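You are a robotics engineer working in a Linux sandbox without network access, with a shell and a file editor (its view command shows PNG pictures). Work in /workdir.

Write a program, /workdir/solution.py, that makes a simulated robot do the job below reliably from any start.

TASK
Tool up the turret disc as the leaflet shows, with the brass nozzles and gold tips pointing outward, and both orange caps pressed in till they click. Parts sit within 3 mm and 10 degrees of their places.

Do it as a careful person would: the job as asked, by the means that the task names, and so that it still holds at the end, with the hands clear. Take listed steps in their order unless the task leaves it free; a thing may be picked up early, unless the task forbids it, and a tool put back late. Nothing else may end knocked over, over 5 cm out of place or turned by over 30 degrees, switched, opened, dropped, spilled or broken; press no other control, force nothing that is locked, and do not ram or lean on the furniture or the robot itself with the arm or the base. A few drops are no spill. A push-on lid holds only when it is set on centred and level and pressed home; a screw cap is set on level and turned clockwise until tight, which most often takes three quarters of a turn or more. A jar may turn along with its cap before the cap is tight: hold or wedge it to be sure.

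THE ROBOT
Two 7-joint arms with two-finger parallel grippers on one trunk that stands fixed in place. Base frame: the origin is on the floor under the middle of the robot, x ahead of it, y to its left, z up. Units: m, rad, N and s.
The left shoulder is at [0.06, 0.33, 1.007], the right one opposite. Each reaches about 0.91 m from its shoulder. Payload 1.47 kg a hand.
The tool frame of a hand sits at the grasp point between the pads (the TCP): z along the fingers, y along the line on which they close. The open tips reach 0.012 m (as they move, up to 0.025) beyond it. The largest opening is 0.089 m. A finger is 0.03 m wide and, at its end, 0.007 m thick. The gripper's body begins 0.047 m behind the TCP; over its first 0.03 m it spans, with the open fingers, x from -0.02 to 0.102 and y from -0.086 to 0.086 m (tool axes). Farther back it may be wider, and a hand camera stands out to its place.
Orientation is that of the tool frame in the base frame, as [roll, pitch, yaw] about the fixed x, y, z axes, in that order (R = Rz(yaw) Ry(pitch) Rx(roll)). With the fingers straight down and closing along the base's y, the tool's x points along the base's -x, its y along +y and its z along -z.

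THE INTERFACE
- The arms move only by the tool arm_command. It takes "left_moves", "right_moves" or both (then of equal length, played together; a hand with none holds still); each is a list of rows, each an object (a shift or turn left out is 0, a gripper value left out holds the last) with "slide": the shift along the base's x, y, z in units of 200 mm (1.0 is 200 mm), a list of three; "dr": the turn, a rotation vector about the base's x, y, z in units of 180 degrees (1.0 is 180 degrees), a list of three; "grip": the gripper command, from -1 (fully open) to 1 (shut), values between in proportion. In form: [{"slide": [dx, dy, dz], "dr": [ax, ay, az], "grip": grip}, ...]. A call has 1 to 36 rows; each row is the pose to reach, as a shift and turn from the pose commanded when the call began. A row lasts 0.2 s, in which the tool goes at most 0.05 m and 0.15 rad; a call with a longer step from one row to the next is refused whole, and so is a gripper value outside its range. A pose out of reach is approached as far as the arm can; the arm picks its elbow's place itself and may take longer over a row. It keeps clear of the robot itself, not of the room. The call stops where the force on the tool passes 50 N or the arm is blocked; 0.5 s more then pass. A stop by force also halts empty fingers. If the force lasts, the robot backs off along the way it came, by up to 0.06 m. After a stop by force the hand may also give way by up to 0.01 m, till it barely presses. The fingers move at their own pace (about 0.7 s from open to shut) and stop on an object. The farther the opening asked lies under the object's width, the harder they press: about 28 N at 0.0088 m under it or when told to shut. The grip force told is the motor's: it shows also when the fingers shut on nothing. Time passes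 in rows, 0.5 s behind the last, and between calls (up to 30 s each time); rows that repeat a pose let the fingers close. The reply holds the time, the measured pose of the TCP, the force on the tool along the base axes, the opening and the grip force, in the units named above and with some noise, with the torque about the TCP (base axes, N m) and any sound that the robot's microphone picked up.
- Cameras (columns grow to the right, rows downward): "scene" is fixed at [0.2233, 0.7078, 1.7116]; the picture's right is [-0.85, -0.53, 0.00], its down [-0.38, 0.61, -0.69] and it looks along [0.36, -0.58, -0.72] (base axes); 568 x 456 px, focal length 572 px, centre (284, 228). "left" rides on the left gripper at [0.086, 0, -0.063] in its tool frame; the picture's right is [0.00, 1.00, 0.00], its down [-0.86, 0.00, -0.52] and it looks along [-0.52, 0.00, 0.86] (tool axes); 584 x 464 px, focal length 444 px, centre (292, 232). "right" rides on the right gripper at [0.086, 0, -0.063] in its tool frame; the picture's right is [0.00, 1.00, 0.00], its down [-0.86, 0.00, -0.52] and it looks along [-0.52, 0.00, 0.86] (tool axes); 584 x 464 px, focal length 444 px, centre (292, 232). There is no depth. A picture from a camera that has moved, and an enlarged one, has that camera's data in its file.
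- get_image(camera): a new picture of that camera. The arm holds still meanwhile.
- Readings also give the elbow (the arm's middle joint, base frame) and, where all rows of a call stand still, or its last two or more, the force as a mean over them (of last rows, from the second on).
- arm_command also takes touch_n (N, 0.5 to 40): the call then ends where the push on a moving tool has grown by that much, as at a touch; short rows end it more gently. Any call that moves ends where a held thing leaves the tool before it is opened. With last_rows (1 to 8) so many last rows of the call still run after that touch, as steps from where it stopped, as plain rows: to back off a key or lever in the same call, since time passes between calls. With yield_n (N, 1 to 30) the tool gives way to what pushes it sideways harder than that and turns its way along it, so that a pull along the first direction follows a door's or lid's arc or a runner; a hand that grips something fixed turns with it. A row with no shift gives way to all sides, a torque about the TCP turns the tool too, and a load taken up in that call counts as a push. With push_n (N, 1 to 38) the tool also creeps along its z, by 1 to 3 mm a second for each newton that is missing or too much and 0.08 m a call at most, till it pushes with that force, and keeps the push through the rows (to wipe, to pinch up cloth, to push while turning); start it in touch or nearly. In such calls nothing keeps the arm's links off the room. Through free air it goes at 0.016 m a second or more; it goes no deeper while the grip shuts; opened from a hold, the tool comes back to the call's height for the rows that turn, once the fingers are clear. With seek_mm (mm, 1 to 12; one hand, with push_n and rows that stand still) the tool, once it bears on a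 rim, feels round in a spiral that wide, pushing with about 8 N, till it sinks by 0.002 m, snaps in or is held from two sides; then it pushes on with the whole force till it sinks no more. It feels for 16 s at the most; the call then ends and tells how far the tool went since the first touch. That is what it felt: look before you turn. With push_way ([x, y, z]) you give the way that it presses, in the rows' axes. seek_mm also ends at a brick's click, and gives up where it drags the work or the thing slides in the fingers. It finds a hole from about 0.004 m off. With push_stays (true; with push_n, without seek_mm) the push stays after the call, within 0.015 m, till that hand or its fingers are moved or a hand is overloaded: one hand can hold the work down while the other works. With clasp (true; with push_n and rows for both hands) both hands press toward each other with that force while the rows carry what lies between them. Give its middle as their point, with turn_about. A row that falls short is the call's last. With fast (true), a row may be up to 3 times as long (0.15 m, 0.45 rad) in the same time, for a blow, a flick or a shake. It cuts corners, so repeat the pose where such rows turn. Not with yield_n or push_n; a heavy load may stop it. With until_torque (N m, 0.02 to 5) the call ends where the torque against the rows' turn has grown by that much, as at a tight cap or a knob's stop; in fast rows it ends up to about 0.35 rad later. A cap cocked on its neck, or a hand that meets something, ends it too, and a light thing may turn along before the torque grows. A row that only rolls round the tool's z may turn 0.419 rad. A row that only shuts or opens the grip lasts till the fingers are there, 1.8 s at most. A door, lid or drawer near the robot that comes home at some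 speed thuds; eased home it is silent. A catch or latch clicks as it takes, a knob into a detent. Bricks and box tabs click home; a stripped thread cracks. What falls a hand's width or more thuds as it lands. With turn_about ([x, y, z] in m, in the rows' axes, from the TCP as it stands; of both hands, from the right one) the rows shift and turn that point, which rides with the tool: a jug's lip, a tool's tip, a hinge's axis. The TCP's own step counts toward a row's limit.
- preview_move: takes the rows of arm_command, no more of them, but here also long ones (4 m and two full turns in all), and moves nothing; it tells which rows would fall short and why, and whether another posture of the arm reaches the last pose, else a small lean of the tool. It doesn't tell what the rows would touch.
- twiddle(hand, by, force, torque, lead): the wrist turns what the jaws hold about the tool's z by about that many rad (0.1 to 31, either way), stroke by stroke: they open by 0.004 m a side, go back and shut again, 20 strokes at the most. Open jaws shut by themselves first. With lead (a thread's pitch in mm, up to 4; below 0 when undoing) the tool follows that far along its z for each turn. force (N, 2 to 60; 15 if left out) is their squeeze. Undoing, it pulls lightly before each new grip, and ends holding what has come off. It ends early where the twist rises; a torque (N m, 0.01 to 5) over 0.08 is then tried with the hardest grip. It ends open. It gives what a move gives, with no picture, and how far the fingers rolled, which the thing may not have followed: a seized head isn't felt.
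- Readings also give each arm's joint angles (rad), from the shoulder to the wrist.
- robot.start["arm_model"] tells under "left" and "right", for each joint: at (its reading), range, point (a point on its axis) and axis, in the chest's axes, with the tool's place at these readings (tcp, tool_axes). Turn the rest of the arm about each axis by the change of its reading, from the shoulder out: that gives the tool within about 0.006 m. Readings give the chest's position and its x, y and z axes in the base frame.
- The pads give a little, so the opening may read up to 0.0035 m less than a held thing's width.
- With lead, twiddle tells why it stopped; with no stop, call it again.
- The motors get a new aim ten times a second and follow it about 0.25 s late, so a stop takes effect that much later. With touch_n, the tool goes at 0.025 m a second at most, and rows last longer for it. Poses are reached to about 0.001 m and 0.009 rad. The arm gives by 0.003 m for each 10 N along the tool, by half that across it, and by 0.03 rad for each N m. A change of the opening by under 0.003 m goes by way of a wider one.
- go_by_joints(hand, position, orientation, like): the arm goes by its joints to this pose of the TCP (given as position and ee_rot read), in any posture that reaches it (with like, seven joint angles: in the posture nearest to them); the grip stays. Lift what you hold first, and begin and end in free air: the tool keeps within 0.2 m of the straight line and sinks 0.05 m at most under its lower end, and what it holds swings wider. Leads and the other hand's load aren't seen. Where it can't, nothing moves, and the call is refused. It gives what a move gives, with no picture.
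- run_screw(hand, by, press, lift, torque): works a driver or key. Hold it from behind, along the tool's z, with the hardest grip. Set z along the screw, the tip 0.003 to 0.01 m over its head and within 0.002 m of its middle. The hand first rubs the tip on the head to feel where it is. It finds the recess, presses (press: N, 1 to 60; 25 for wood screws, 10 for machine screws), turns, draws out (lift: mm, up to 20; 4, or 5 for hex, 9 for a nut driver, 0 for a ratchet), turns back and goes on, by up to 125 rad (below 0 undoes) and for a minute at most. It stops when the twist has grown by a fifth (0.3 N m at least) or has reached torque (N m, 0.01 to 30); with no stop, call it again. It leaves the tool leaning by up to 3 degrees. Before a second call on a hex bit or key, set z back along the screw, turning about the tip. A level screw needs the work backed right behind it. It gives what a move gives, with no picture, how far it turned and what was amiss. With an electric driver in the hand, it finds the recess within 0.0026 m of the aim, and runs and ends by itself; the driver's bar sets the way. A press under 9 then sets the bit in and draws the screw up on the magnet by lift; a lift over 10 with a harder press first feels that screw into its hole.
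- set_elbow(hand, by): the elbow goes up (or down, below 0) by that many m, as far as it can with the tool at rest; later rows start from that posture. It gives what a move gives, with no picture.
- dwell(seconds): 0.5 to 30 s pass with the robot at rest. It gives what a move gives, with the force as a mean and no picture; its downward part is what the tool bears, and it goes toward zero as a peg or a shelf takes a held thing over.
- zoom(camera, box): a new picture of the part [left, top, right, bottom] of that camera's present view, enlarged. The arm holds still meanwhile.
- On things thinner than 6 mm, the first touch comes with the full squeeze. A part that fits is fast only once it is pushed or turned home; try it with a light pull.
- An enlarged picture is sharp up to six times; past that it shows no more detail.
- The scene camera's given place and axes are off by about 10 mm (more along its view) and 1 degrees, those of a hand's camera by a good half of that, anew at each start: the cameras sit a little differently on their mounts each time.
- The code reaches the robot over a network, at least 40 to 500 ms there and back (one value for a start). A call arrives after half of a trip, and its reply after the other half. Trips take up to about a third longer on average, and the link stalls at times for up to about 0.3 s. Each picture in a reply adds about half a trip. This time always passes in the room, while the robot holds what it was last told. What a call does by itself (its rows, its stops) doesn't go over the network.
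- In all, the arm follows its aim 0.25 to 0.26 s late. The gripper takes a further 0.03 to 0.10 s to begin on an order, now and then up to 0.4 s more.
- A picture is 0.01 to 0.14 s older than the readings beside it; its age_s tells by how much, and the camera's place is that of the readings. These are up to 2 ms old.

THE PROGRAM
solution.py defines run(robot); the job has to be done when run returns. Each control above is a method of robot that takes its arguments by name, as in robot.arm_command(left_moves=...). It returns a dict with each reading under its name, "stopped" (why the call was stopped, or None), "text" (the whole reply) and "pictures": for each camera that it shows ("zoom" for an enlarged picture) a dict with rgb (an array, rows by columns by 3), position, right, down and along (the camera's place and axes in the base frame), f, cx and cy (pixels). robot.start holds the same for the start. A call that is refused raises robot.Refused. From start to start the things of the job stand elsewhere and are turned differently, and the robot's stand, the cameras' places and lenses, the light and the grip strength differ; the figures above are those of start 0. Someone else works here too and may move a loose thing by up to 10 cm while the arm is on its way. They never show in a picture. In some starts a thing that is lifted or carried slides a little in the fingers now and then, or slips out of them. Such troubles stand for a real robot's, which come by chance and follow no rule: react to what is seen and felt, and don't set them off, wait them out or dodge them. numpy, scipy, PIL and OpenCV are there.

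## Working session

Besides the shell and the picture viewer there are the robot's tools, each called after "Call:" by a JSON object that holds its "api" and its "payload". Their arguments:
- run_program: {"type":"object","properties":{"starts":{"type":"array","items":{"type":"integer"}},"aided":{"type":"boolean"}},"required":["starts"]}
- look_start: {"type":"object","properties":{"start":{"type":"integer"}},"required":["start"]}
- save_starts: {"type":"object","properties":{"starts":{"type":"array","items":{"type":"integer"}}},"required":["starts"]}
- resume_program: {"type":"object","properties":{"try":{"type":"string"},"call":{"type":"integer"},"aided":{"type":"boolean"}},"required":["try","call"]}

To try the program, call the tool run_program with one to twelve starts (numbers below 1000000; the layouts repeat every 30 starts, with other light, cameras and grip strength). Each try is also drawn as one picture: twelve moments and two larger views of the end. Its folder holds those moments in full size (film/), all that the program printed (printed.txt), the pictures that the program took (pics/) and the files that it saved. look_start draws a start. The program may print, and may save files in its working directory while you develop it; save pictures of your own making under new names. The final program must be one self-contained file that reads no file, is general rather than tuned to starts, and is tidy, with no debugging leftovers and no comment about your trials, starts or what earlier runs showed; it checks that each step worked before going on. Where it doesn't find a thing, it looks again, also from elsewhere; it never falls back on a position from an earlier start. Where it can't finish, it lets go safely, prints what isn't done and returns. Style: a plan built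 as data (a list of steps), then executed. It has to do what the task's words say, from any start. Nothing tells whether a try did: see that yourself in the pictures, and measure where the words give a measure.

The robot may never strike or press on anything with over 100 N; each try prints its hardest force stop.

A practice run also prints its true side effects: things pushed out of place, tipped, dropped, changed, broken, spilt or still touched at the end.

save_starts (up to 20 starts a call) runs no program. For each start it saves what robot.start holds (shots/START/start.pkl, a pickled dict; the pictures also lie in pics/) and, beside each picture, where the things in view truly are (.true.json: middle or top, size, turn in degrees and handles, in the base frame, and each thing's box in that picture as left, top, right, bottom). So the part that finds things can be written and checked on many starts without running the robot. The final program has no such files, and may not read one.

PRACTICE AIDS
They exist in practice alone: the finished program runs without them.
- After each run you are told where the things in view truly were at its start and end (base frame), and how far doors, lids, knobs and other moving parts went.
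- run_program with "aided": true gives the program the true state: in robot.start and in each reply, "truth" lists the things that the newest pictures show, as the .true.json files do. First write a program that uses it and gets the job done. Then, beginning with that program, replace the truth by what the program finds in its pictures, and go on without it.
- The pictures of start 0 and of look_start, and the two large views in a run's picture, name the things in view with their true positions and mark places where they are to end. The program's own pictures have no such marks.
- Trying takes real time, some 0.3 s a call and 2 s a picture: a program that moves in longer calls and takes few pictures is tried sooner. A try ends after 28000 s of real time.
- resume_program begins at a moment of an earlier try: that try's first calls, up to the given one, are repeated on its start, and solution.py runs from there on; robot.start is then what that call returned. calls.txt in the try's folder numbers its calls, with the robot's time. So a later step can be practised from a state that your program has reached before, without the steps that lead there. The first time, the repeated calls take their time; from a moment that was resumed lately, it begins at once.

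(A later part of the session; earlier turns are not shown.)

Call:
{"api": "run_program", "payload": {"starts": [64,65,66,67,68,69,70,71,72,73,74,75], "aided": true}}

```text
start 64: the program ran to its end; ended at 795 s after 302 calls; force stops 0; side effects: none; picture: runs/027_start64/film.png
truly, at the start (base frame, m): round holder middle [0.597, 0.4, 0.781], turned -180.0 degrees; square holder middle [0.597, 0.318, 0.781], turned -90.0 degrees; round holder middle [0.598, 0.24, 0.781], turned 90.0 degrees; square holder middle [0.68, 0.4, 0.781], turned -180.0 degrees; round holder middle [0.682, 0.32, 0.781], turned 0.0 degrees; square holder middle [0.68, 0.24, 0.781], turned -180.0 degrees; red sleeve middle [0.585, -0.32, 0.768], turned -90.0 degrees; spot drill middle [0.755, -0.245, 0.785], turned -90.0 degrees; yellow sleeve middle [0.585, -0.395, 0.768], turned -90.0 degrees; twist drill middle [0.755, -0.32, 0.8], turned -90.0 degrees; green sleeve middle [0.585, -0.245, 0.768], turned -90.0 degrees; reamer middle [0.755, -0.395, 0.793], turned -90.0 degrees; roughing tool middle [0.663, -0.395, 0.79], turned -180.0 degrees; finishing tool middle [0.663, -0.245, 0.79], turned -180.0 degrees; chamfering tool middle [0.663, -0.32, 0.79], turned -180.0 degrees; blanking cap middle [0.8, 0.355, 0.762], turned 180.0 degrees
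truly, at the end (base frame, m): round holder middle [0.57, 0.0, 0.797], turned -180.0 degrees; square holder middle [0.752, 0.0, 0.797], turned 0.0 degrees; round holder middle [0.723, 0.063, 0.797], turned 45.0 degrees; square holder middle [0.595, -0.065, 0.797], turned -135.0 degrees; round holder middle [0.724, -0.064, 0.797], turned -44.0 degrees; square holder middle [0.595, 0.065, 0.797], turned 136.0 degrees; red sleeve middle [0.57, -0.001, 0.826], turned -71.0 degrees; spot drill middle [0.57, -0.001, 0.841], turned -50.0 degrees; yellow sleeve middle [0.724, 0.063, 0.826], turned -36.0 degrees; twist drill middle [0.724, 0.063, 0.856], turned -55.0 degrees; green sleeve middle [0.724, -0.064, 0.826], turned -117.0 degrees; reamer middle [0.723, -0.064, 0.849], turned -55.0 degrees; roughing tool middle [0.592, 0.068, 0.846], turned 136.0 degrees; finishing tool middle [0.757, 0.0, 0.846], turned 0.0 degrees; chamfering tool middle [0.592, -0.069, 0.846], turned -135.0 degrees; blanking cap middle [0.66, -0.09, 0.798], turned 150.0 degrees
The disc is tooled up.

start 65: the program ran to its end; ended at 1170 s after 411 calls; force stops 0; side effects: none; picture: runs/027_start65/film.png
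truly, at the start (base frame, m): round holder middle [0.597, 0.4, 0.781], turned -180.0 degrees; square holder middle [0.597, 0.318, 0.781], turned -90.0 degrees; round holder middle [0.598, 0.24, 0.781], turned 90.0 degrees; square holder middle [0.68, 0.4, 0.781], turned -180.0 degrees; round holder middle [0.682, 0.32, 0.781], turned 0.0 degrees; square holder middle [0.68, 0.24, 0.781], turned -180.0 degrees; red sleeve middle [0.585, -0.32, 0.768], turned -90.0 degrees; spot drill middle [0.755, -0.245, 0.785], turned -90.0 degrees; yellow sleeve middle [0.585, -0.395, 0.768], turned -90.0 degrees; twist drill middle [0.755, -0.32, 0.8], turned -90.0 degrees; green sleeve middle [0.585, -0.245, 0.768], turned -90.0 degrees; reamer middle [0.755, -0.395, 0.793], turned -90.0 degrees; roughing tool middle [0.663, -0.395, 0.79], turned -180.0 degrees; finishing tool middle [0.663, -0.245, 0.79], turned -180.0 degrees; chamfering tool middle [0.663, -0.32, 0.79], turned -180.0 degrees; blanking cap middle [0.8, 0.355, 0.762], turned 180.0 degrees
truly, at the end (base frame, m): round holder middle [0.57, 0.0, 0.797], turned -177.0 degrees; round holder middle [0.724, -0.063, 0.797], turned -44.0 degrees; square holder middle [0.595, -0.065, 0.797], turned -133.0 degrees; red sleeve middle [0.57, 0.001, 0.826], turned -55.0 degrees; yellow sleeve middle [0.724, 0.063, 0.826], turned -45.0 degrees; green sleeve middle [0.724, -0.063, 0.826], turned -114.0 degrees; reamer middle [0.724, -0.063, 0.849], turned -55.0 degrees; roughing tool middle [0.593, 0.068, 0.846], turned 135.0 degrees; finishing tool middle [0.757, 0.0, 0.846], turned 0.0 degrees; chamfering tool middle [0.592, -0.068, 0.846], turned -133.0 degrees; blanking cap middle [0.66, -0.09, 0.798], turned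 -2.0 degrees
cap at station 7: the left arm did not get there (stopped in row 19 (left hand): the held thing left the tool; the commanded pose is now the measured one)
The disc is tooled up.

start 66: the program ran to its end; ended at 1125 s after 386 calls; force stops 0; side effects: none; picture: runs/027_start66/film.png
truly, at the start (base frame, m): round holder middle [0.597, 0.4, 0.781], turned -180.0 degrees; square holder middle [0.597, 0.318, 0.781], turned -90.0 degrees; round holder middle [0.598, 0.24, 0.781], turned 90.0 degrees; square holder middle [0.68, 0.4, 0.781], turned -180.0 degrees; round holder middle [0.682, 0.32, 0.781], turned 0.0 degrees; square holder middle [0.68, 0.24, 0.781], turned -180.0 degrees; red sleeve middle [0.585, -0.32, 0.768], turned -90.0 degrees; spot drill middle [0.755, -0.245, 0.785], turned -90.0 degrees; yellow sleeve middle [0.585, -0.395, 0.768], turned -90.0 degrees; twist drill middle [0.755, -0.32, 0.8], turned -90.0 degrees; green sleeve middle [0.585, -0.245, 0.768], turned -90.0 degrees; reamer middle [0.755, -0.395, 0.793], turned -90.0 degrees; roughing tool middle [0.663, -0.395, 0.79], turned -180.0 degrees; finishing tool middle [0.663, -0.245, 0.79], turned -180.0 degrees; chamfering tool middle [0.663, -0.32, 0.79], turned -180.0 degrees; blanking cap middle [0.8, 0.355, 0.762], turned 180.0 degrees
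truly, at the end (base frame, m): round holder middle [0.57, 0.0, 0.797], turned 179.0 degrees; square holder middle [0.752, 0.0, 0.797], turned 0.0 degrees; round holder middle [0.724, 0.064, 0.797], turned 46.0 degrees; square holder middle [0.595, -0.065, 0.797], turned -135.0 degrees; round holder middle [0.724, -0.063, 0.797], turned -46.0 degrees; square holder middle [0.595, 0.065, 0.797], turned 135.0 degrees; red sleeve middle [0.57, 0.0, 0.826], turned -71.0 degrees; spot drill middle [0.57, -0.001, 0.841], turned -60.0 degrees; yellow sleeve middle [0.724, 0.064, 0.826], turned -34.0 degrees; twist drill middle [0.724, 0.064, 0.856], turned -54.0 degrees; green sleeve middle [0.723, -0.063, 0.826], turned -116.0 degrees; reamer middle [0.723, -0.063, 0.849], turned -63.0 degrees; roughing tool middle [0.592, 0.069, 0.846], turned 135.0 degrees; finishing tool middle [0.757, 0.001, 0.846], turned 0.0 degrees; chamfering tool middle [0.592, -0.068, 0.846], turned -135.0 degrees; blanking cap middle [0.66, -0.09, 0.798], turned 120.0 degrees
The disc is tooled up.

start 67: the program ran to its end; ended at 770 s after 301 calls; force stops 0; side effects: none; picture: runs/027_start67/film.png
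truly, at the start (base frame, m): round holder middle [0.598, 0.4, 0.781], turned 180.0 degrees; square holder middle [0.598, 0.318, 0.781], turned -90.0 degrees; round holder middle [0.598, 0.24, 0.781], turned 90.0 degrees; square holder middle [0.681, 0.4, 0.781], turned 180.0 degrees; round holder middle [0.683, 0.32, 0.781], turned 0.0 degrees; square holder middle [0.681, 0.24, 0.781], turned 180.0 degrees; red sleeve middle [0.585, -0.32, 0.768], turned -90.0 degrees; spot drill middle [0.755, -0.245, 0.785], turned -90.0 degrees; yellow sleeve middle [0.585, -0.395, 0.768], turned -90.0 degrees; twist drill middle [0.755, -0.32, 0.8], turned -90.0 degrees; green sleeve middle [0.585, -0.245, 0.768], turned -90.0 degrees; reamer middle [0.755, -0.395, 0.793], turned -90.0 degrees; roughing tool middle [0.663, -0.395, 0.79], turned 180.0 degrees; finishing tool middle [0.663, -0.245, 0.79], turned 180.0 degrees; chamfering tool middle [0.663, -0.32, 0.79], turned 180.0 degrees; blanking cap middle [0.8, 0.355, 0.762], turned 180.0 degrees
truly, at the end (base frame, m): round holder middle [0.57, 0.0, 0.797], turned -178.0 degrees; square holder middle [0.752, 0.0, 0.797], turned 0.0 degrees; round holder middle [0.724, 0.063, 0.797], turned 45.0 degrees; square holder middle [0.595, 0.065, 0.797], turned 135.0 degrees; round holder middle [0.724, -0.064, 0.797], turned -46.0 degrees; square holder middle [0.595, -0.065, 0.797], turned -136.0 degrees; red sleeve middle [0.57, 0.0, 0.826], turned -69.0 degrees; spot drill middle [0.569, 0.0, 0.841], turned -60.0 degrees; yellow sleeve middle [0.723, 0.063, 0.826], turned -33.0 degrees; twist drill middle [0.724, 0.063, 0.856], turned -55.0 degrees; green sleeve middle [0.724, -0.064, 0.826], turned -115.0 degrees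; reamer middle [0.724, -0.064, 0.849], turned -55.0 degrees; roughing tool middle [0.592, 0.068, 0.846], turned 135.0 degrees; finishing tool middle [0.757, 0.0, 0.846], turned 0.0 degrees; chamfering tool middle [0.591, -0.069, 0.846], turned -136.0 degrees; blanking cap middle [0.66, -0.09, 0.798], turned 150.0 degrees
The disc is tooled up.

start 68: the program ran to its end; ended at 929 s after 343 calls; force stops 0; side effects: none; picture: runs/027_start68/film.png
truly, at the start (base frame, m): round holder middle [0.598, 0.4, 0.781], turned 180.0 degrees; square holder middle [0.598, 0.318, 0.781], turned -90.0 degrees; round holder middle [0.598, 0.24, 0.781], turned 90.0 degrees; square holder middle [0.681, 0.4, 0.781], turned 180.0 degrees; round holder middle [0.683, 0.32, 0.781], turned 0.0 degrees; square holder middle [0.681, 0.24, 0.781], turned 180.0 degrees; red sleeve middle [0.585, -0.32, 0.768], turned -90.0 degrees; spot drill middle [0.755, -0.245, 0.785], turned -90.0 degrees; yellow sleeve middle [0.585, -0.395, 0.768], turned -90.0 degrees; twist drill middle [0.755, -0.32, 0.8], turned -90.0 degrees; green sleeve middle [0.585, -0.245, 0.768], turned -90.0 degrees; reamer middle [0.755, -0.395, 0.793], turned -90.0 degrees; roughing tool middle [0.663, -0.395, 0.79], turned 180.0 degrees; finishing tool middle [0.663, -0.245, 0.79], turned 180.0 degrees; chamfering tool middle [0.663, -0.32, 0.79], turned 180.0 degrees; blanking cap middle [0.8, 0.355, 0.762], turned 180.0 degrees
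truly, at the end (base frame, m): square holder middle [0.752, 0.0, 0.797], turned 0.0 degrees; round holder middle [0.723, 0.063, 0.797], turned 43.0 degrees; square holder middle [0.595, 0.065, 0.797], turned 135.0 degrees; round holder middle [0.723, -0.064, 0.797], turned -44.0 degrees; square holder middle [0.595, -0.066, 0.797], turned -135.0 degrees; yellow sleeve middle [0.724, 0.063, 0.826], turned -44.0 degrees; twist drill middle [0.724, 0.063, 0.856], turned -55.0 degrees; green sleeve middle [0.724, -0.064, 0.826], turned -118.0 degrees; reamer middle [0.724, -0.063, 0.849], turned -64.0 degrees; finishing tool middle [0.756, -0.001, 0.846], turned 0.0 degrees; chamfering tool middle [0.592, -0.069, 0.846], turned -135.0 degrees; blanking cap middle [0.66, 0.09, 0.798], turned 130.0 degrees; blanking cap middle [0.66, -0.09, 0.798], turned 160.0 degrees
round holder at station 4: the left arm did not get there (stopped in row 14 (left hand): the held thing left the tool; the commanded pose is now the measured one)
The disc is tooled up.

start 69: the program ran to its end; ended at 857 s after 303 calls; force stops 0; side effects: none; picture: runs/027_start69/film.png
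truly, at the start (base frame, m): round holder middle [0.597, 0.4, 0.781], turned -180.0 degrees; square holder middle [0.597, 0.318, 0.781], turned -90.0 degrees; round holder middle [0.598, 0.24, 0.781], turned 90.0 degrees; square holder middle [0.68, 0.4, 0.781], turned -180.0 degrees; round holder middle [0.682, 0.32, 0.781], turned 0.0 degrees; square holder middle [0.68, 0.24, 0.781], turned -180.0 degrees; red sleeve middle [0.585, -0.32, 0.768], turned -90.0 degrees; spot drill middle [0.755, -0.245, 0.785], turned -90.0 degrees; yellow sleeve middle [0.585, -0.395, 0.768], turned -90.0 degrees; twist drill middle [0.755, -0.32, 0.8], turned -90.0 degrees; green sleeve middle [0.585, -0.245, 0.768], turned -90.0 degrees; reamer middle [0.755, -0.395, 0.793], turned -90.0 degrees; roughing tool middle [0.663, -0.395, 0.79], turned -180.0 degrees; finishing tool middle [0.663, -0.245, 0.79], turned -180.0 degrees; chamfering tool middle [0.663, -0.32, 0.79], turned -180.0 degrees; blanking cap middle [0.8, 0.355, 0.762], turned 180.0 degrees
truly, at the end (base frame, m): round holder middle [0.57, 0.0, 0.797], turned -180.0 degrees; square holder middle [0.752, 0.0, 0.797], turned 0.0 degrees; round holder middle [0.724, 0.064, 0.797], turned 45.0 degrees; square holder middle [0.595, -0.065, 0.797], turned -135.0 degrees; round holder middle [0.723, -0.064, 0.797], turned -45.0 degrees; square holder middle [0.595, 0.065, 0.797], turned 135.0 degrees; red sleeve middle [0.57, 0.0, 0.826], turned -70.0 degrees; spot drill middle [0.57, 0.0, 0.841], turned -60.0 degrees; yellow sleeve middle [0.724, 0.064, 0.826], turned -45.0 degrees; twist drill middle [0.724, 0.064, 0.856], turned -55.0 degrees; green sleeve middle [0.723, -0.064, 0.826], turned -115.0 degrees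; reamer middle [0.723, -0.064, 0.849], turned -55.0 degrees; roughing tool middle [0.592, 0.069, 0.846], turned 135.0 degrees; finishing tool middle [0.756, 0.001, 0.846], turned 0.0 degrees; chamfering tool middle [0.592, -0.069, 0.846], turned -135.0 degrees; blanking cap middle [0.66, 0.09, 0.798], turned 130.0 degrees
The disc is tooled up.

start 70: the program ran to its end; ended at 877 s after 300 calls; force stops 0; side effects: none; picture: runs/027_start70/film.png
truly, at the start (base frame, m): round holder middle [0.598, 0.4, 0.781], turned 180.0 degrees; square holder middle [0.598, 0.318, 0.781], turned -90.0 degrees; round holder middle [0.598, 0.24, 0.781], turned 90.0 degrees; square holder middle [0.681, 0.4, 0.781], turned 180.0 degrees; round holder middle [0.683, 0.32, 0.781], turned 0.0 degrees; square holder middle [0.681, 0.24, 0.781], turned 180.0 degrees; red sleeve middle [0.585, -0.32, 0.768], turned -90.0 degrees; spot drill middle [0.755, -0.245, 0.785], turned -90.0 degrees; yellow sleeve middle [0.585, -0.395, 0.768], turned -90.0 degrees; twist drill middle [0.755, -0.32, 0.8], turned -90.0 degrees; green sleeve middle [0.585, -0.245, 0.768], turned -90.0 degrees; reamer middle [0.755, -0.395, 0.793], turned -90.0 degrees; roughing tool middle [0.663, -0.395, 0.79], turned 180.0 degrees; finishing tool middle [0.663, -0.245, 0.79], turned 180.0 degrees; chamfering tool middle [0.663, -0.32, 0.79], turned 180.0 degrees; blanking cap middle [0.8, 0.355, 0.762], turned 180.0 degrees
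truly, at the end (base frame, m): round holder middle [0.57, 0.0, 0.797], turned 179.0 degrees; square holder middle [0.752, 0.0, 0.797], turned 0.0 degrees; round holder middle [0.723, 0.063, 0.797], turned 45.0 degrees; square holder middle [0.595, 0.064, 0.797], turned 135.0 degrees; round holder middle [0.724, -0.064, 0.797], turned -47.0 degrees; square holder middle [0.595, -0.065, 0.797], turned -133.0 degrees; red sleeve middle [0.57, 0.0, 0.826], turned -70.0 degrees; spot drill middle [0.57, 0.0, 0.841], turned -60.0 degrees; yellow sleeve middle [0.723, 0.063, 0.826], turned -44.0 degrees; twist drill middle [0.723, 0.063, 0.856], turned -55.0 degrees; green sleeve middle [0.724, -0.064, 0.826], turned -115.0 degrees; reamer middle [0.724, -0.063, 0.849], turned -65.0 degrees; roughing tool middle [0.591, 0.068, 0.846], turned 135.0 degrees; finishing tool middle [0.757, 0.0, 0.846], turned 0.0 degrees; chamfering tool middle [0.592, -0.069, 0.846], turned -133.0 degrees; blanking cap middle [0.66, -0.09, 0.798], turned 140.0 degrees
The disc is tooled up.

start 71: the program ran to its end; ended at 829 s after 303 calls; force stops 0; side effects: none; picture: runs/027_start71/film.png
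truly, at the start (base frame, m): round holder middle [0.598, 0.4, 0.781], turned 180.0 degrees; square holder middle [0.598, 0.318, 0.781], turned -90.0 degrees; round holder middle [0.598, 0.24, 0.781], turned 90.0 degrees; square holder middle [0.681, 0.4, 0.781], turned 180.0 degrees; round holder middle [0.683, 0.32, 0.781], turned 0.0 degrees; square holder middle [0.681, 0.24, 0.781], turned 180.0 degrees; red sleeve middle [0.585, -0.32, 0.768], turned -90.0 degrees; spot drill middle [0.755, -0.245, 0.785], turned -90.0 degrees; yellow sleeve middle [0.585, -0.395, 0.768], turned -90.0 degrees; twist drill middle [0.755, -0.32, 0.8], turned -90.0 degrees; green sleeve middle [0.585, -0.245, 0.768], turned -90.0 degrees; reamer middle [0.755, -0.395, 0.793], turned -90.0 degrees; roughing tool middle [0.663, -0.395, 0.79], turned 180.0 degrees; finishing tool middle [0.663, -0.245, 0.79], turned 180.0 degrees; chamfering tool middle [0.663, -0.32, 0.79], turned 180.0 degrees; blanking cap middle [0.8, 0.355, 0.762], turned 180.0 degrees
truly, at the end (base frame, m): round holder middle [0.57, 0.0, 0.797], turned -180.0 degrees; square holder middle [0.752, -0.001, 0.797], turned 0.0 degrees; round holder middle [0.724, 0.063, 0.797], turned 45.0 degrees; square holder middle [0.595, -0.065, 0.797], turned -135.0 degrees; round holder middle [0.723, -0.064, 0.797], turned -44.0 degrees; square holder middle [0.595, 0.065, 0.797], turned 138.0 degrees; red sleeve middle [0.57, 0.0, 0.826], turned -71.0 degrees; yellow sleeve middle [0.724, 0.063, 0.826], turned -48.0 degrees; twist drill middle [0.724, 0.062, 0.856], turned -55.0 degrees; green sleeve middle [0.723, -0.064, 0.826], turned -114.0 degrees; reamer middle [0.723, -0.065, 0.849], turned -55.0 degrees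; roughing tool middle [0.592, 0.068, 0.846], turned 138.0 degrees; finishing tool middle [0.756, -0.001, 0.846], turned 0.0 degrees; chamfering tool middle [0.592, -0.069, 0.846], turned -136.0 degrees; blanking cap middle [0.66, -0.09, 0.798], turned 149.0 degrees; blanking cap middle [0.66, 0.09, 0.798], turned 140.0 degrees
The disc is tooled up.

start 72: the program ran to its end; ended at 1173 s after 415 calls; force stops 0; side effects: none; picture: runs/027_start72/film.png
truly, at the start (base frame, m): round holder middle [0.598, 0.4, 0.781], turned 180.0 degrees; square holder middle [0.598, 0.318, 0.781], turned -90.0 degrees; square holder middle [0.681, 0.4, 0.781], turned 180.0 degrees; round holder middle [0.683, 0.32, 0.781], turned 0.0 degrees; square holder middle [0.681, 0.24, 0.781], turned 180.0 degrees; red sleeve middle [0.585, -0.32, 0.768], turned -90.0 degrees; spot drill middle [0.755, -0.245, 0.785], turned -90.0 degrees; yellow sleeve middle [0.585, -0.395, 0.768], turned -90.0 degrees; twist drill middle [0.755, -0.32, 0.8], turned -90.0 degrees; green sleeve middle [0.585, -0.245, 0.768], turned -90.0 degrees; reamer middle [0.755, -0.395, 0.793], turned -90.0 degrees; roughing tool middle [0.663, -0.395, 0.79], turned 180.0 degrees; finishing tool middle [0.663, -0.245, 0.79], turned 180.0 degrees; chamfering tool middle [0.663, -0.32, 0.79], turned 180.0 degrees; blanking cap middle [0.8, 0.355, 0.762], turned 180.0 degrees; blanking cap middle [0.8, 0.285, 0.762], turned 180.0 degrees
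truly, at the end (base frame, m): round holder middle [0.57, -0.001, 0.797], turned -179.0 degrees; square holder middle [0.752, 0.0, 0.797], turned 0.0 degrees; round holder middle [0.724, 0.063, 0.797], turned 45.0 degrees; square holder middle [0.595, 0.065, 0.797], turned 137.0 degrees; round holder middle [0.724, -0.064, 0.797], turned -48.0 degrees; square holder middle [0.595, -0.066, 0.797], turned -134.0 degrees; yellow sleeve middle [0.724, 0.063, 0.826], turned -15.0 degrees; chamfering tool middle [0.592, -0.069, 0.846], turned -134.0 degrees; blanking cap middle [0.66, 0.09, 0.798], turned 130.0 degrees; blanking cap middle [0.66, -0.09, 0.798], turned 160.0 degrees
round holder at station 6: the left arm did not get there (stopped in row 6 (left hand): the held thing left the tool; the commanded pose is now the measured one)
yellow sleeve at station 4: the right arm did not get there (stopped in row 10 (right hand): the held thing left the tool; the commanded pose is now the measured one)
yellow sleeve at station 4: it does not sit at its place
The disc is tooled up.

start 73: the program ran to its end; ended at 997 s after 320 calls; force stops 0; side effects: none; picture: runs/027_start73/film.png
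truly, at the start (base frame, m): round holder middle [0.598, 0.4, 0.781], turned 180.0 degrees; square holder middle [0.598, 0.318, 0.781], turned -90.0 degrees; round holder middle [0.598, 0.24, 0.781], turned 90.0 degrees; square holder middle [0.681, 0.4, 0.781], turned 180.0 degrees; round holder middle [0.683, 0.32, 0.781], turned 0.0 degrees; square holder middle [0.681, 0.24, 0.781], turned 180.0 degrees; red sleeve middle [0.585, -0.32, 0.768], turned -90.0 degrees; spot drill middle [0.755, -0.245, 0.785], turned -90.0 degrees; yellow sleeve middle [0.585, -0.395, 0.768], turned -90.0 degrees; twist drill middle [0.755, -0.32, 0.8], turned -90.0 degrees; green sleeve middle [0.585, -0.245, 0.768], turned -90.0 degrees; reamer middle [0.755, -0.395, 0.793], turned -90.0 degrees; roughing tool middle [0.663, -0.395, 0.79], turned 180.0 degrees; finishing tool middle [0.663, -0.245, 0.79], turned 180.0 degrees; chamfering tool middle [0.663, -0.32, 0.79], turned 180.0 degrees; blanking cap middle [0.801, 0.354, 0.762], turned 175.0 degrees
truly, at the end (base frame, m): round holder middle [0.57, 0.0, 0.797], turned -179.0 degrees; square holder middle [0.752, -0.001, 0.797], turned -1.0 degrees; round holder middle [0.724, 0.064, 0.797], turned 43.0 degrees; square holder middle [0.595, 0.065, 0.797], turned 135.0 degrees; round holder middle [0.724, -0.064, 0.797], turned -46.0 degrees; square holder middle [0.595, -0.065, 0.797], turned -133.0 degrees; red sleeve middle [0.57, 0.0, 0.826], turned -68.0 degrees; spot drill middle [0.569, 0.0, 0.841], turned -50.0 degrees; yellow sleeve middle [0.724, 0.063, 0.826], turned -46.0 degrees; twist drill middle [0.724, 0.063, 0.856], turned -55.0 degrees; green sleeve middle [0.724, -0.063, 0.826], turned -115.0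 degrees; reamer middle [0.724, -0.063, 0.849], turned -55.0 degrees; roughing tool middle [0.592, 0.068, 0.846], turned 135.0 degrees; finishing tool middle [0.757, 0.0, 0.846], turned -1.0 degrees; chamfering tool middle [0.592, -0.068, 0.846], turned -133.0 degrees; blanking cap middle [0.66, -0.09, 0.798], turned 115.0 degrees
square holder at station 8: the left arm did not get there (stopped in row 6 (left hand): the held thing left the tool; the commanded pose is now the measured one)
The disc is tooled up.

start 74: the program ran to its end; ended at 756 s after 301 calls; force stops 0; side effects: none; picture: runs/027_start74/film.png
truly, at the start (base frame, m): round holder middle [0.598, 0.4, 0.781], turned 180.0 degrees; square holder middle [0.598, 0.318, 0.781], turned -90.0 degrees; round holder middle [0.598, 0.24, 0.781], turned 90.0 degrees; square holder middle [0.681, 0.4, 0.781], turned 180.0 degrees; round holder middle [0.683, 0.32, 0.781], turned 0.0 degrees; square holder middle [0.681, 0.24, 0.781], turned 180.0 degrees; red sleeve middle [0.585, -0.32, 0.768], turned -90.0 degrees; spot drill middle [0.755, -0.245, 0.785], turned -90.0 degrees; yellow sleeve middle [0.585, -0.395, 0.768], turned -90.0 degrees; twist drill middle [0.755, -0.32, 0.8], turned -90.0 degrees; green sleeve middle [0.585, -0.245, 0.768], turned -90.0 degrees; reamer middle [0.755, -0.395, 0.793], turned -90.0 degrees; roughing tool middle [0.663, -0.395, 0.79], turned 180.0 degrees; finishing tool middle [0.663, -0.245, 0.79], turned 180.0 degrees; chamfering tool middle [0.663, -0.32, 0.79], turned 180.0 degrees; blanking cap middle [0.8, 0.355, 0.762], turned 180.0 degrees
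truly, at the end (base frame, m): round holder middle [0.57, 0.0, 0.797], turned 180.0 degrees; square holder middle [0.752, 0.0, 0.797], turned 0.0 degrees; round holder middle [0.724, 0.063, 0.797], turned 46.0 degrees; square holder middle [0.595, 0.065, 0.797], turned 135.0 degrees; round holder middle [0.724, -0.064, 0.797], turned -46.0 degrees; square holder middle [0.595, -0.065, 0.797], turned -136.0 degrees; red sleeve middle [0.57, 0.0, 0.826], turned -69.0 degrees; spot drill middle [0.57, 0.001, 0.841], turned -61.0 degrees; yellow sleeve middle [0.724, 0.063, 0.826], turned -36.0 degrees; twist drill middle [0.724, 0.063, 0.856], turned -55.0 degrees; green sleeve middle [0.724, -0.064, 0.826], turned -115.0 degrees; reamer middle [0.724, -0.064, 0.849], turned -55.0 degrees; roughing tool middle [0.592, 0.068, 0.846], turned 134.0 degrees; finishing tool middle [0.756, 0.0, 0.846], turned 0.0 degrees; chamfering tool middle [0.591, -0.068, 0.846], turned -136.0 degrees; blanking cap middle [0.66, -0.09, 0.798], turned 150.0 degrees
The disc is tooled up.

start 75: the program ran to its end; ended at 814 s after 302 calls; force stops 0; side effects: none; picture: runs/027_start75/film.png
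truly, at the start (base frame, m): round holder middle [0.598, 0.4, 0.781], turned 180.0 degrees; square holder middle [0.598, 0.318, 0.781], turned -90.0 degrees; round holder middle [0.598, 0.24, 0.781], turned 90.0 degrees; square holder middle [0.681, 0.4, 0.781], turned 180.0 degrees; round holder middle [0.683, 0.32, 0.781], turned 0.0 degrees; square holder middle [0.681, 0.24, 0.781], turned 180.0 degrees; red sleeve middle [0.585, -0.32, 0.768], turned -90.0 degrees; yellow sleeve middle [0.585, -0.395, 0.768], turned -90.0 degrees; twist drill middle [0.755, -0.32, 0.8], turned -90.0 degrees; green sleeve middle [0.585, -0.245, 0.768], turned -90.0 degrees; reamer middle [0.755, -0.395, 0.793], turned -90.0 degrees; roughing tool middle [0.663, -0.395, 0.79], turned 180.0 degrees; finishing tool middle [0.663, -0.245, 0.79], turned 180.0 degrees; chamfering tool middle [0.663, -0.32, 0.79], turned 180.0 degrees; blanking cap middle [0.8, 0.355, 0.762], turned 180.0 degrees; blanking cap middle [0.8, 0.285, 0.762], turned 180.0 degrees
truly, at the end (base frame, m): round holder middle [0.57, -0.001, 0.797], turned 180.0 degrees; square holder middle [0.752, 0.0, 0.797], turned 0.0 degrees; round holder middle [0.724, 0.063, 0.797], turned 45.0 degrees; square holder middle [0.595, 0.065, 0.797], turned 136.0 degrees; round holder middle [0.724, -0.064, 0.797], turned -47.0 degrees; square holder middle [0.595, -0.066, 0.797], turned -133.0 degrees; red sleeve middle [0.57, 0.0, 0.826], turned -70.0 degrees; spot drill middle [0.57, 0.0, 0.841], turned -37.0 degrees; yellow sleeve middle [0.724, 0.063, 0.826], turned -46.0 degrees; twist drill middle [0.724, 0.063, 0.856], turned -60.0 degrees; green sleeve middle [0.724, -0.064, 0.826], turned -115.0 degrees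; reamer middle [0.724, -0.064, 0.849], turned -55.0 degrees; roughing tool middle [0.592, 0.068, 0.846], turned 136.0 degrees; finishing tool middle [0.757, -0.001, 0.846], turned 0.0 degrees; chamfering tool middle [0.592, -0.069, 0.846], turned -133.0 degrees; blanking cap middle [0.66, -0.09, 0.798], turned 150.0 degrees
The disc is tooled up.
```

```bash
cd /workdir; ls; ls src dev runs | head -120; wc -l src/*.py; ls runs/027_*
```

```text
dev
mont.py
pics
runs
shots
solution.py
src
start0
dev:
base.py
build.sh
c1.py
c2.py
c3.py
c4.py
c5.py
c6.py
cal1.py
cases.py
e1.py
e10.py
e11.py
e12.py
e13.py
e14.py
e15.py
e16.py
e17.py
e2.py
e3.py
e4.py
e5.py
e6.py
e7.py
e8.py
e9.py
ed.py
fall.py
fallen.pkl
final.py
harness.py
meas.py
mkres.py
mounts.pkl
off.py
old_job.py
prof.py
r1.py
s1.py
src_v1
src_v2
src_v3
src_v4
st1.py
t1.py
t2.py
t3.py
t4.py
t5.py
t6.py
t7.py
t8.py
vis.py

runs:
001_start0
003_start0
004_start0
005_start0
006_start0
007_start0
008_start0
009_start0
010_start1
010_start2
010_start3
010_start4
011_start0
011_start3
012_start0
012_start1
013_start10
013_start12
013_start14
013_start16
013_start2
013_start4
013_start6
013_start8
014_start0
014_start5
015_start1
015_start10
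015_start11
015_start2
015_start3
015_start4
015_start6
015_start7
015_start8
015_start9
016_start1
016_start11
016_start12
016_start3
016_start5
016_start7
016_start8
016_start9
017_start0
018_start3
019_start0
020_start1
020_start3
020_start5
021_start0
021_start2
021_start4
021_start6
022_start6
023_start6
024_start6
025_start30
025_start31
025_start32
025_start33
025_start34
025_start35
  349 src/a_head.py
  466 src/b_vision.py
  149 src/c_arm.py
  212 src/d_plan.py
  428 src/e_job.py
   16 src/f_run.py
 1620 total
runs/027_start64:
calls.txt
cams.pkl
film
film.png
log.txt
pics
pics.pkl
printed.txt
solution.py
states.pkl

runs/027_start65:
calls.txt
cams.pkl
film
film.png
log.txt
pics
pics.pkl
printed.txt
solution.py
states.pkl

runs/027_start66:
calls.txt
cams.pkl
film
film.png
log.txt
pics
pics.pkl
printed.txt
solution.py
states.pkl

runs/027_start67:
calls.txt
cams.pkl
film
film.png
log.txt
pics
pics.pkl
printed.txt
solution.py
states.pkl

runs/027_start68:
calls.txt
cams.pkl
film
film.png
log.txt
pics
pics.pkl
printed.txt
solution.py
states.pkl

runs/027_start69:
calls.txt
cams.pkl
film
film.png
log.txt
pics
pics.pkl
printed.txt
solution.py
states.pkl

runs/027_start70:
calls.txt
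cams.pkl
film
film.png
log.txt
pics
pics.pkl
printed.txt
solution.py
states.pkl

runs/027_start71:
calls.txt
cams.pkl
film
film.png
log.txt
pics
pics.pkl
printed.txt
solution.py
states.pkl

runs/027_start72:
calls.txt
cams.pkl
film
film.png
log.txt
pics
pics.pkl
printed.txt
solution.py
states.pkl

runs/027_start73:
calls.txt
cams.pkl
film
film.png
log.txt
pics
pics.pkl
printed.txt
solution.py
states.pkl

runs/027_start74:
calls.txt
cams.pkl
film
film.png
log.txt
pics
pics.pkl
printed.txt
solution.py
states.pkl

runs/027_start75:
calls.txt
cams.pkl
film
film.png
log.txt
pics
pics.pkl
printed.txt
solution.py
states.pkl
```

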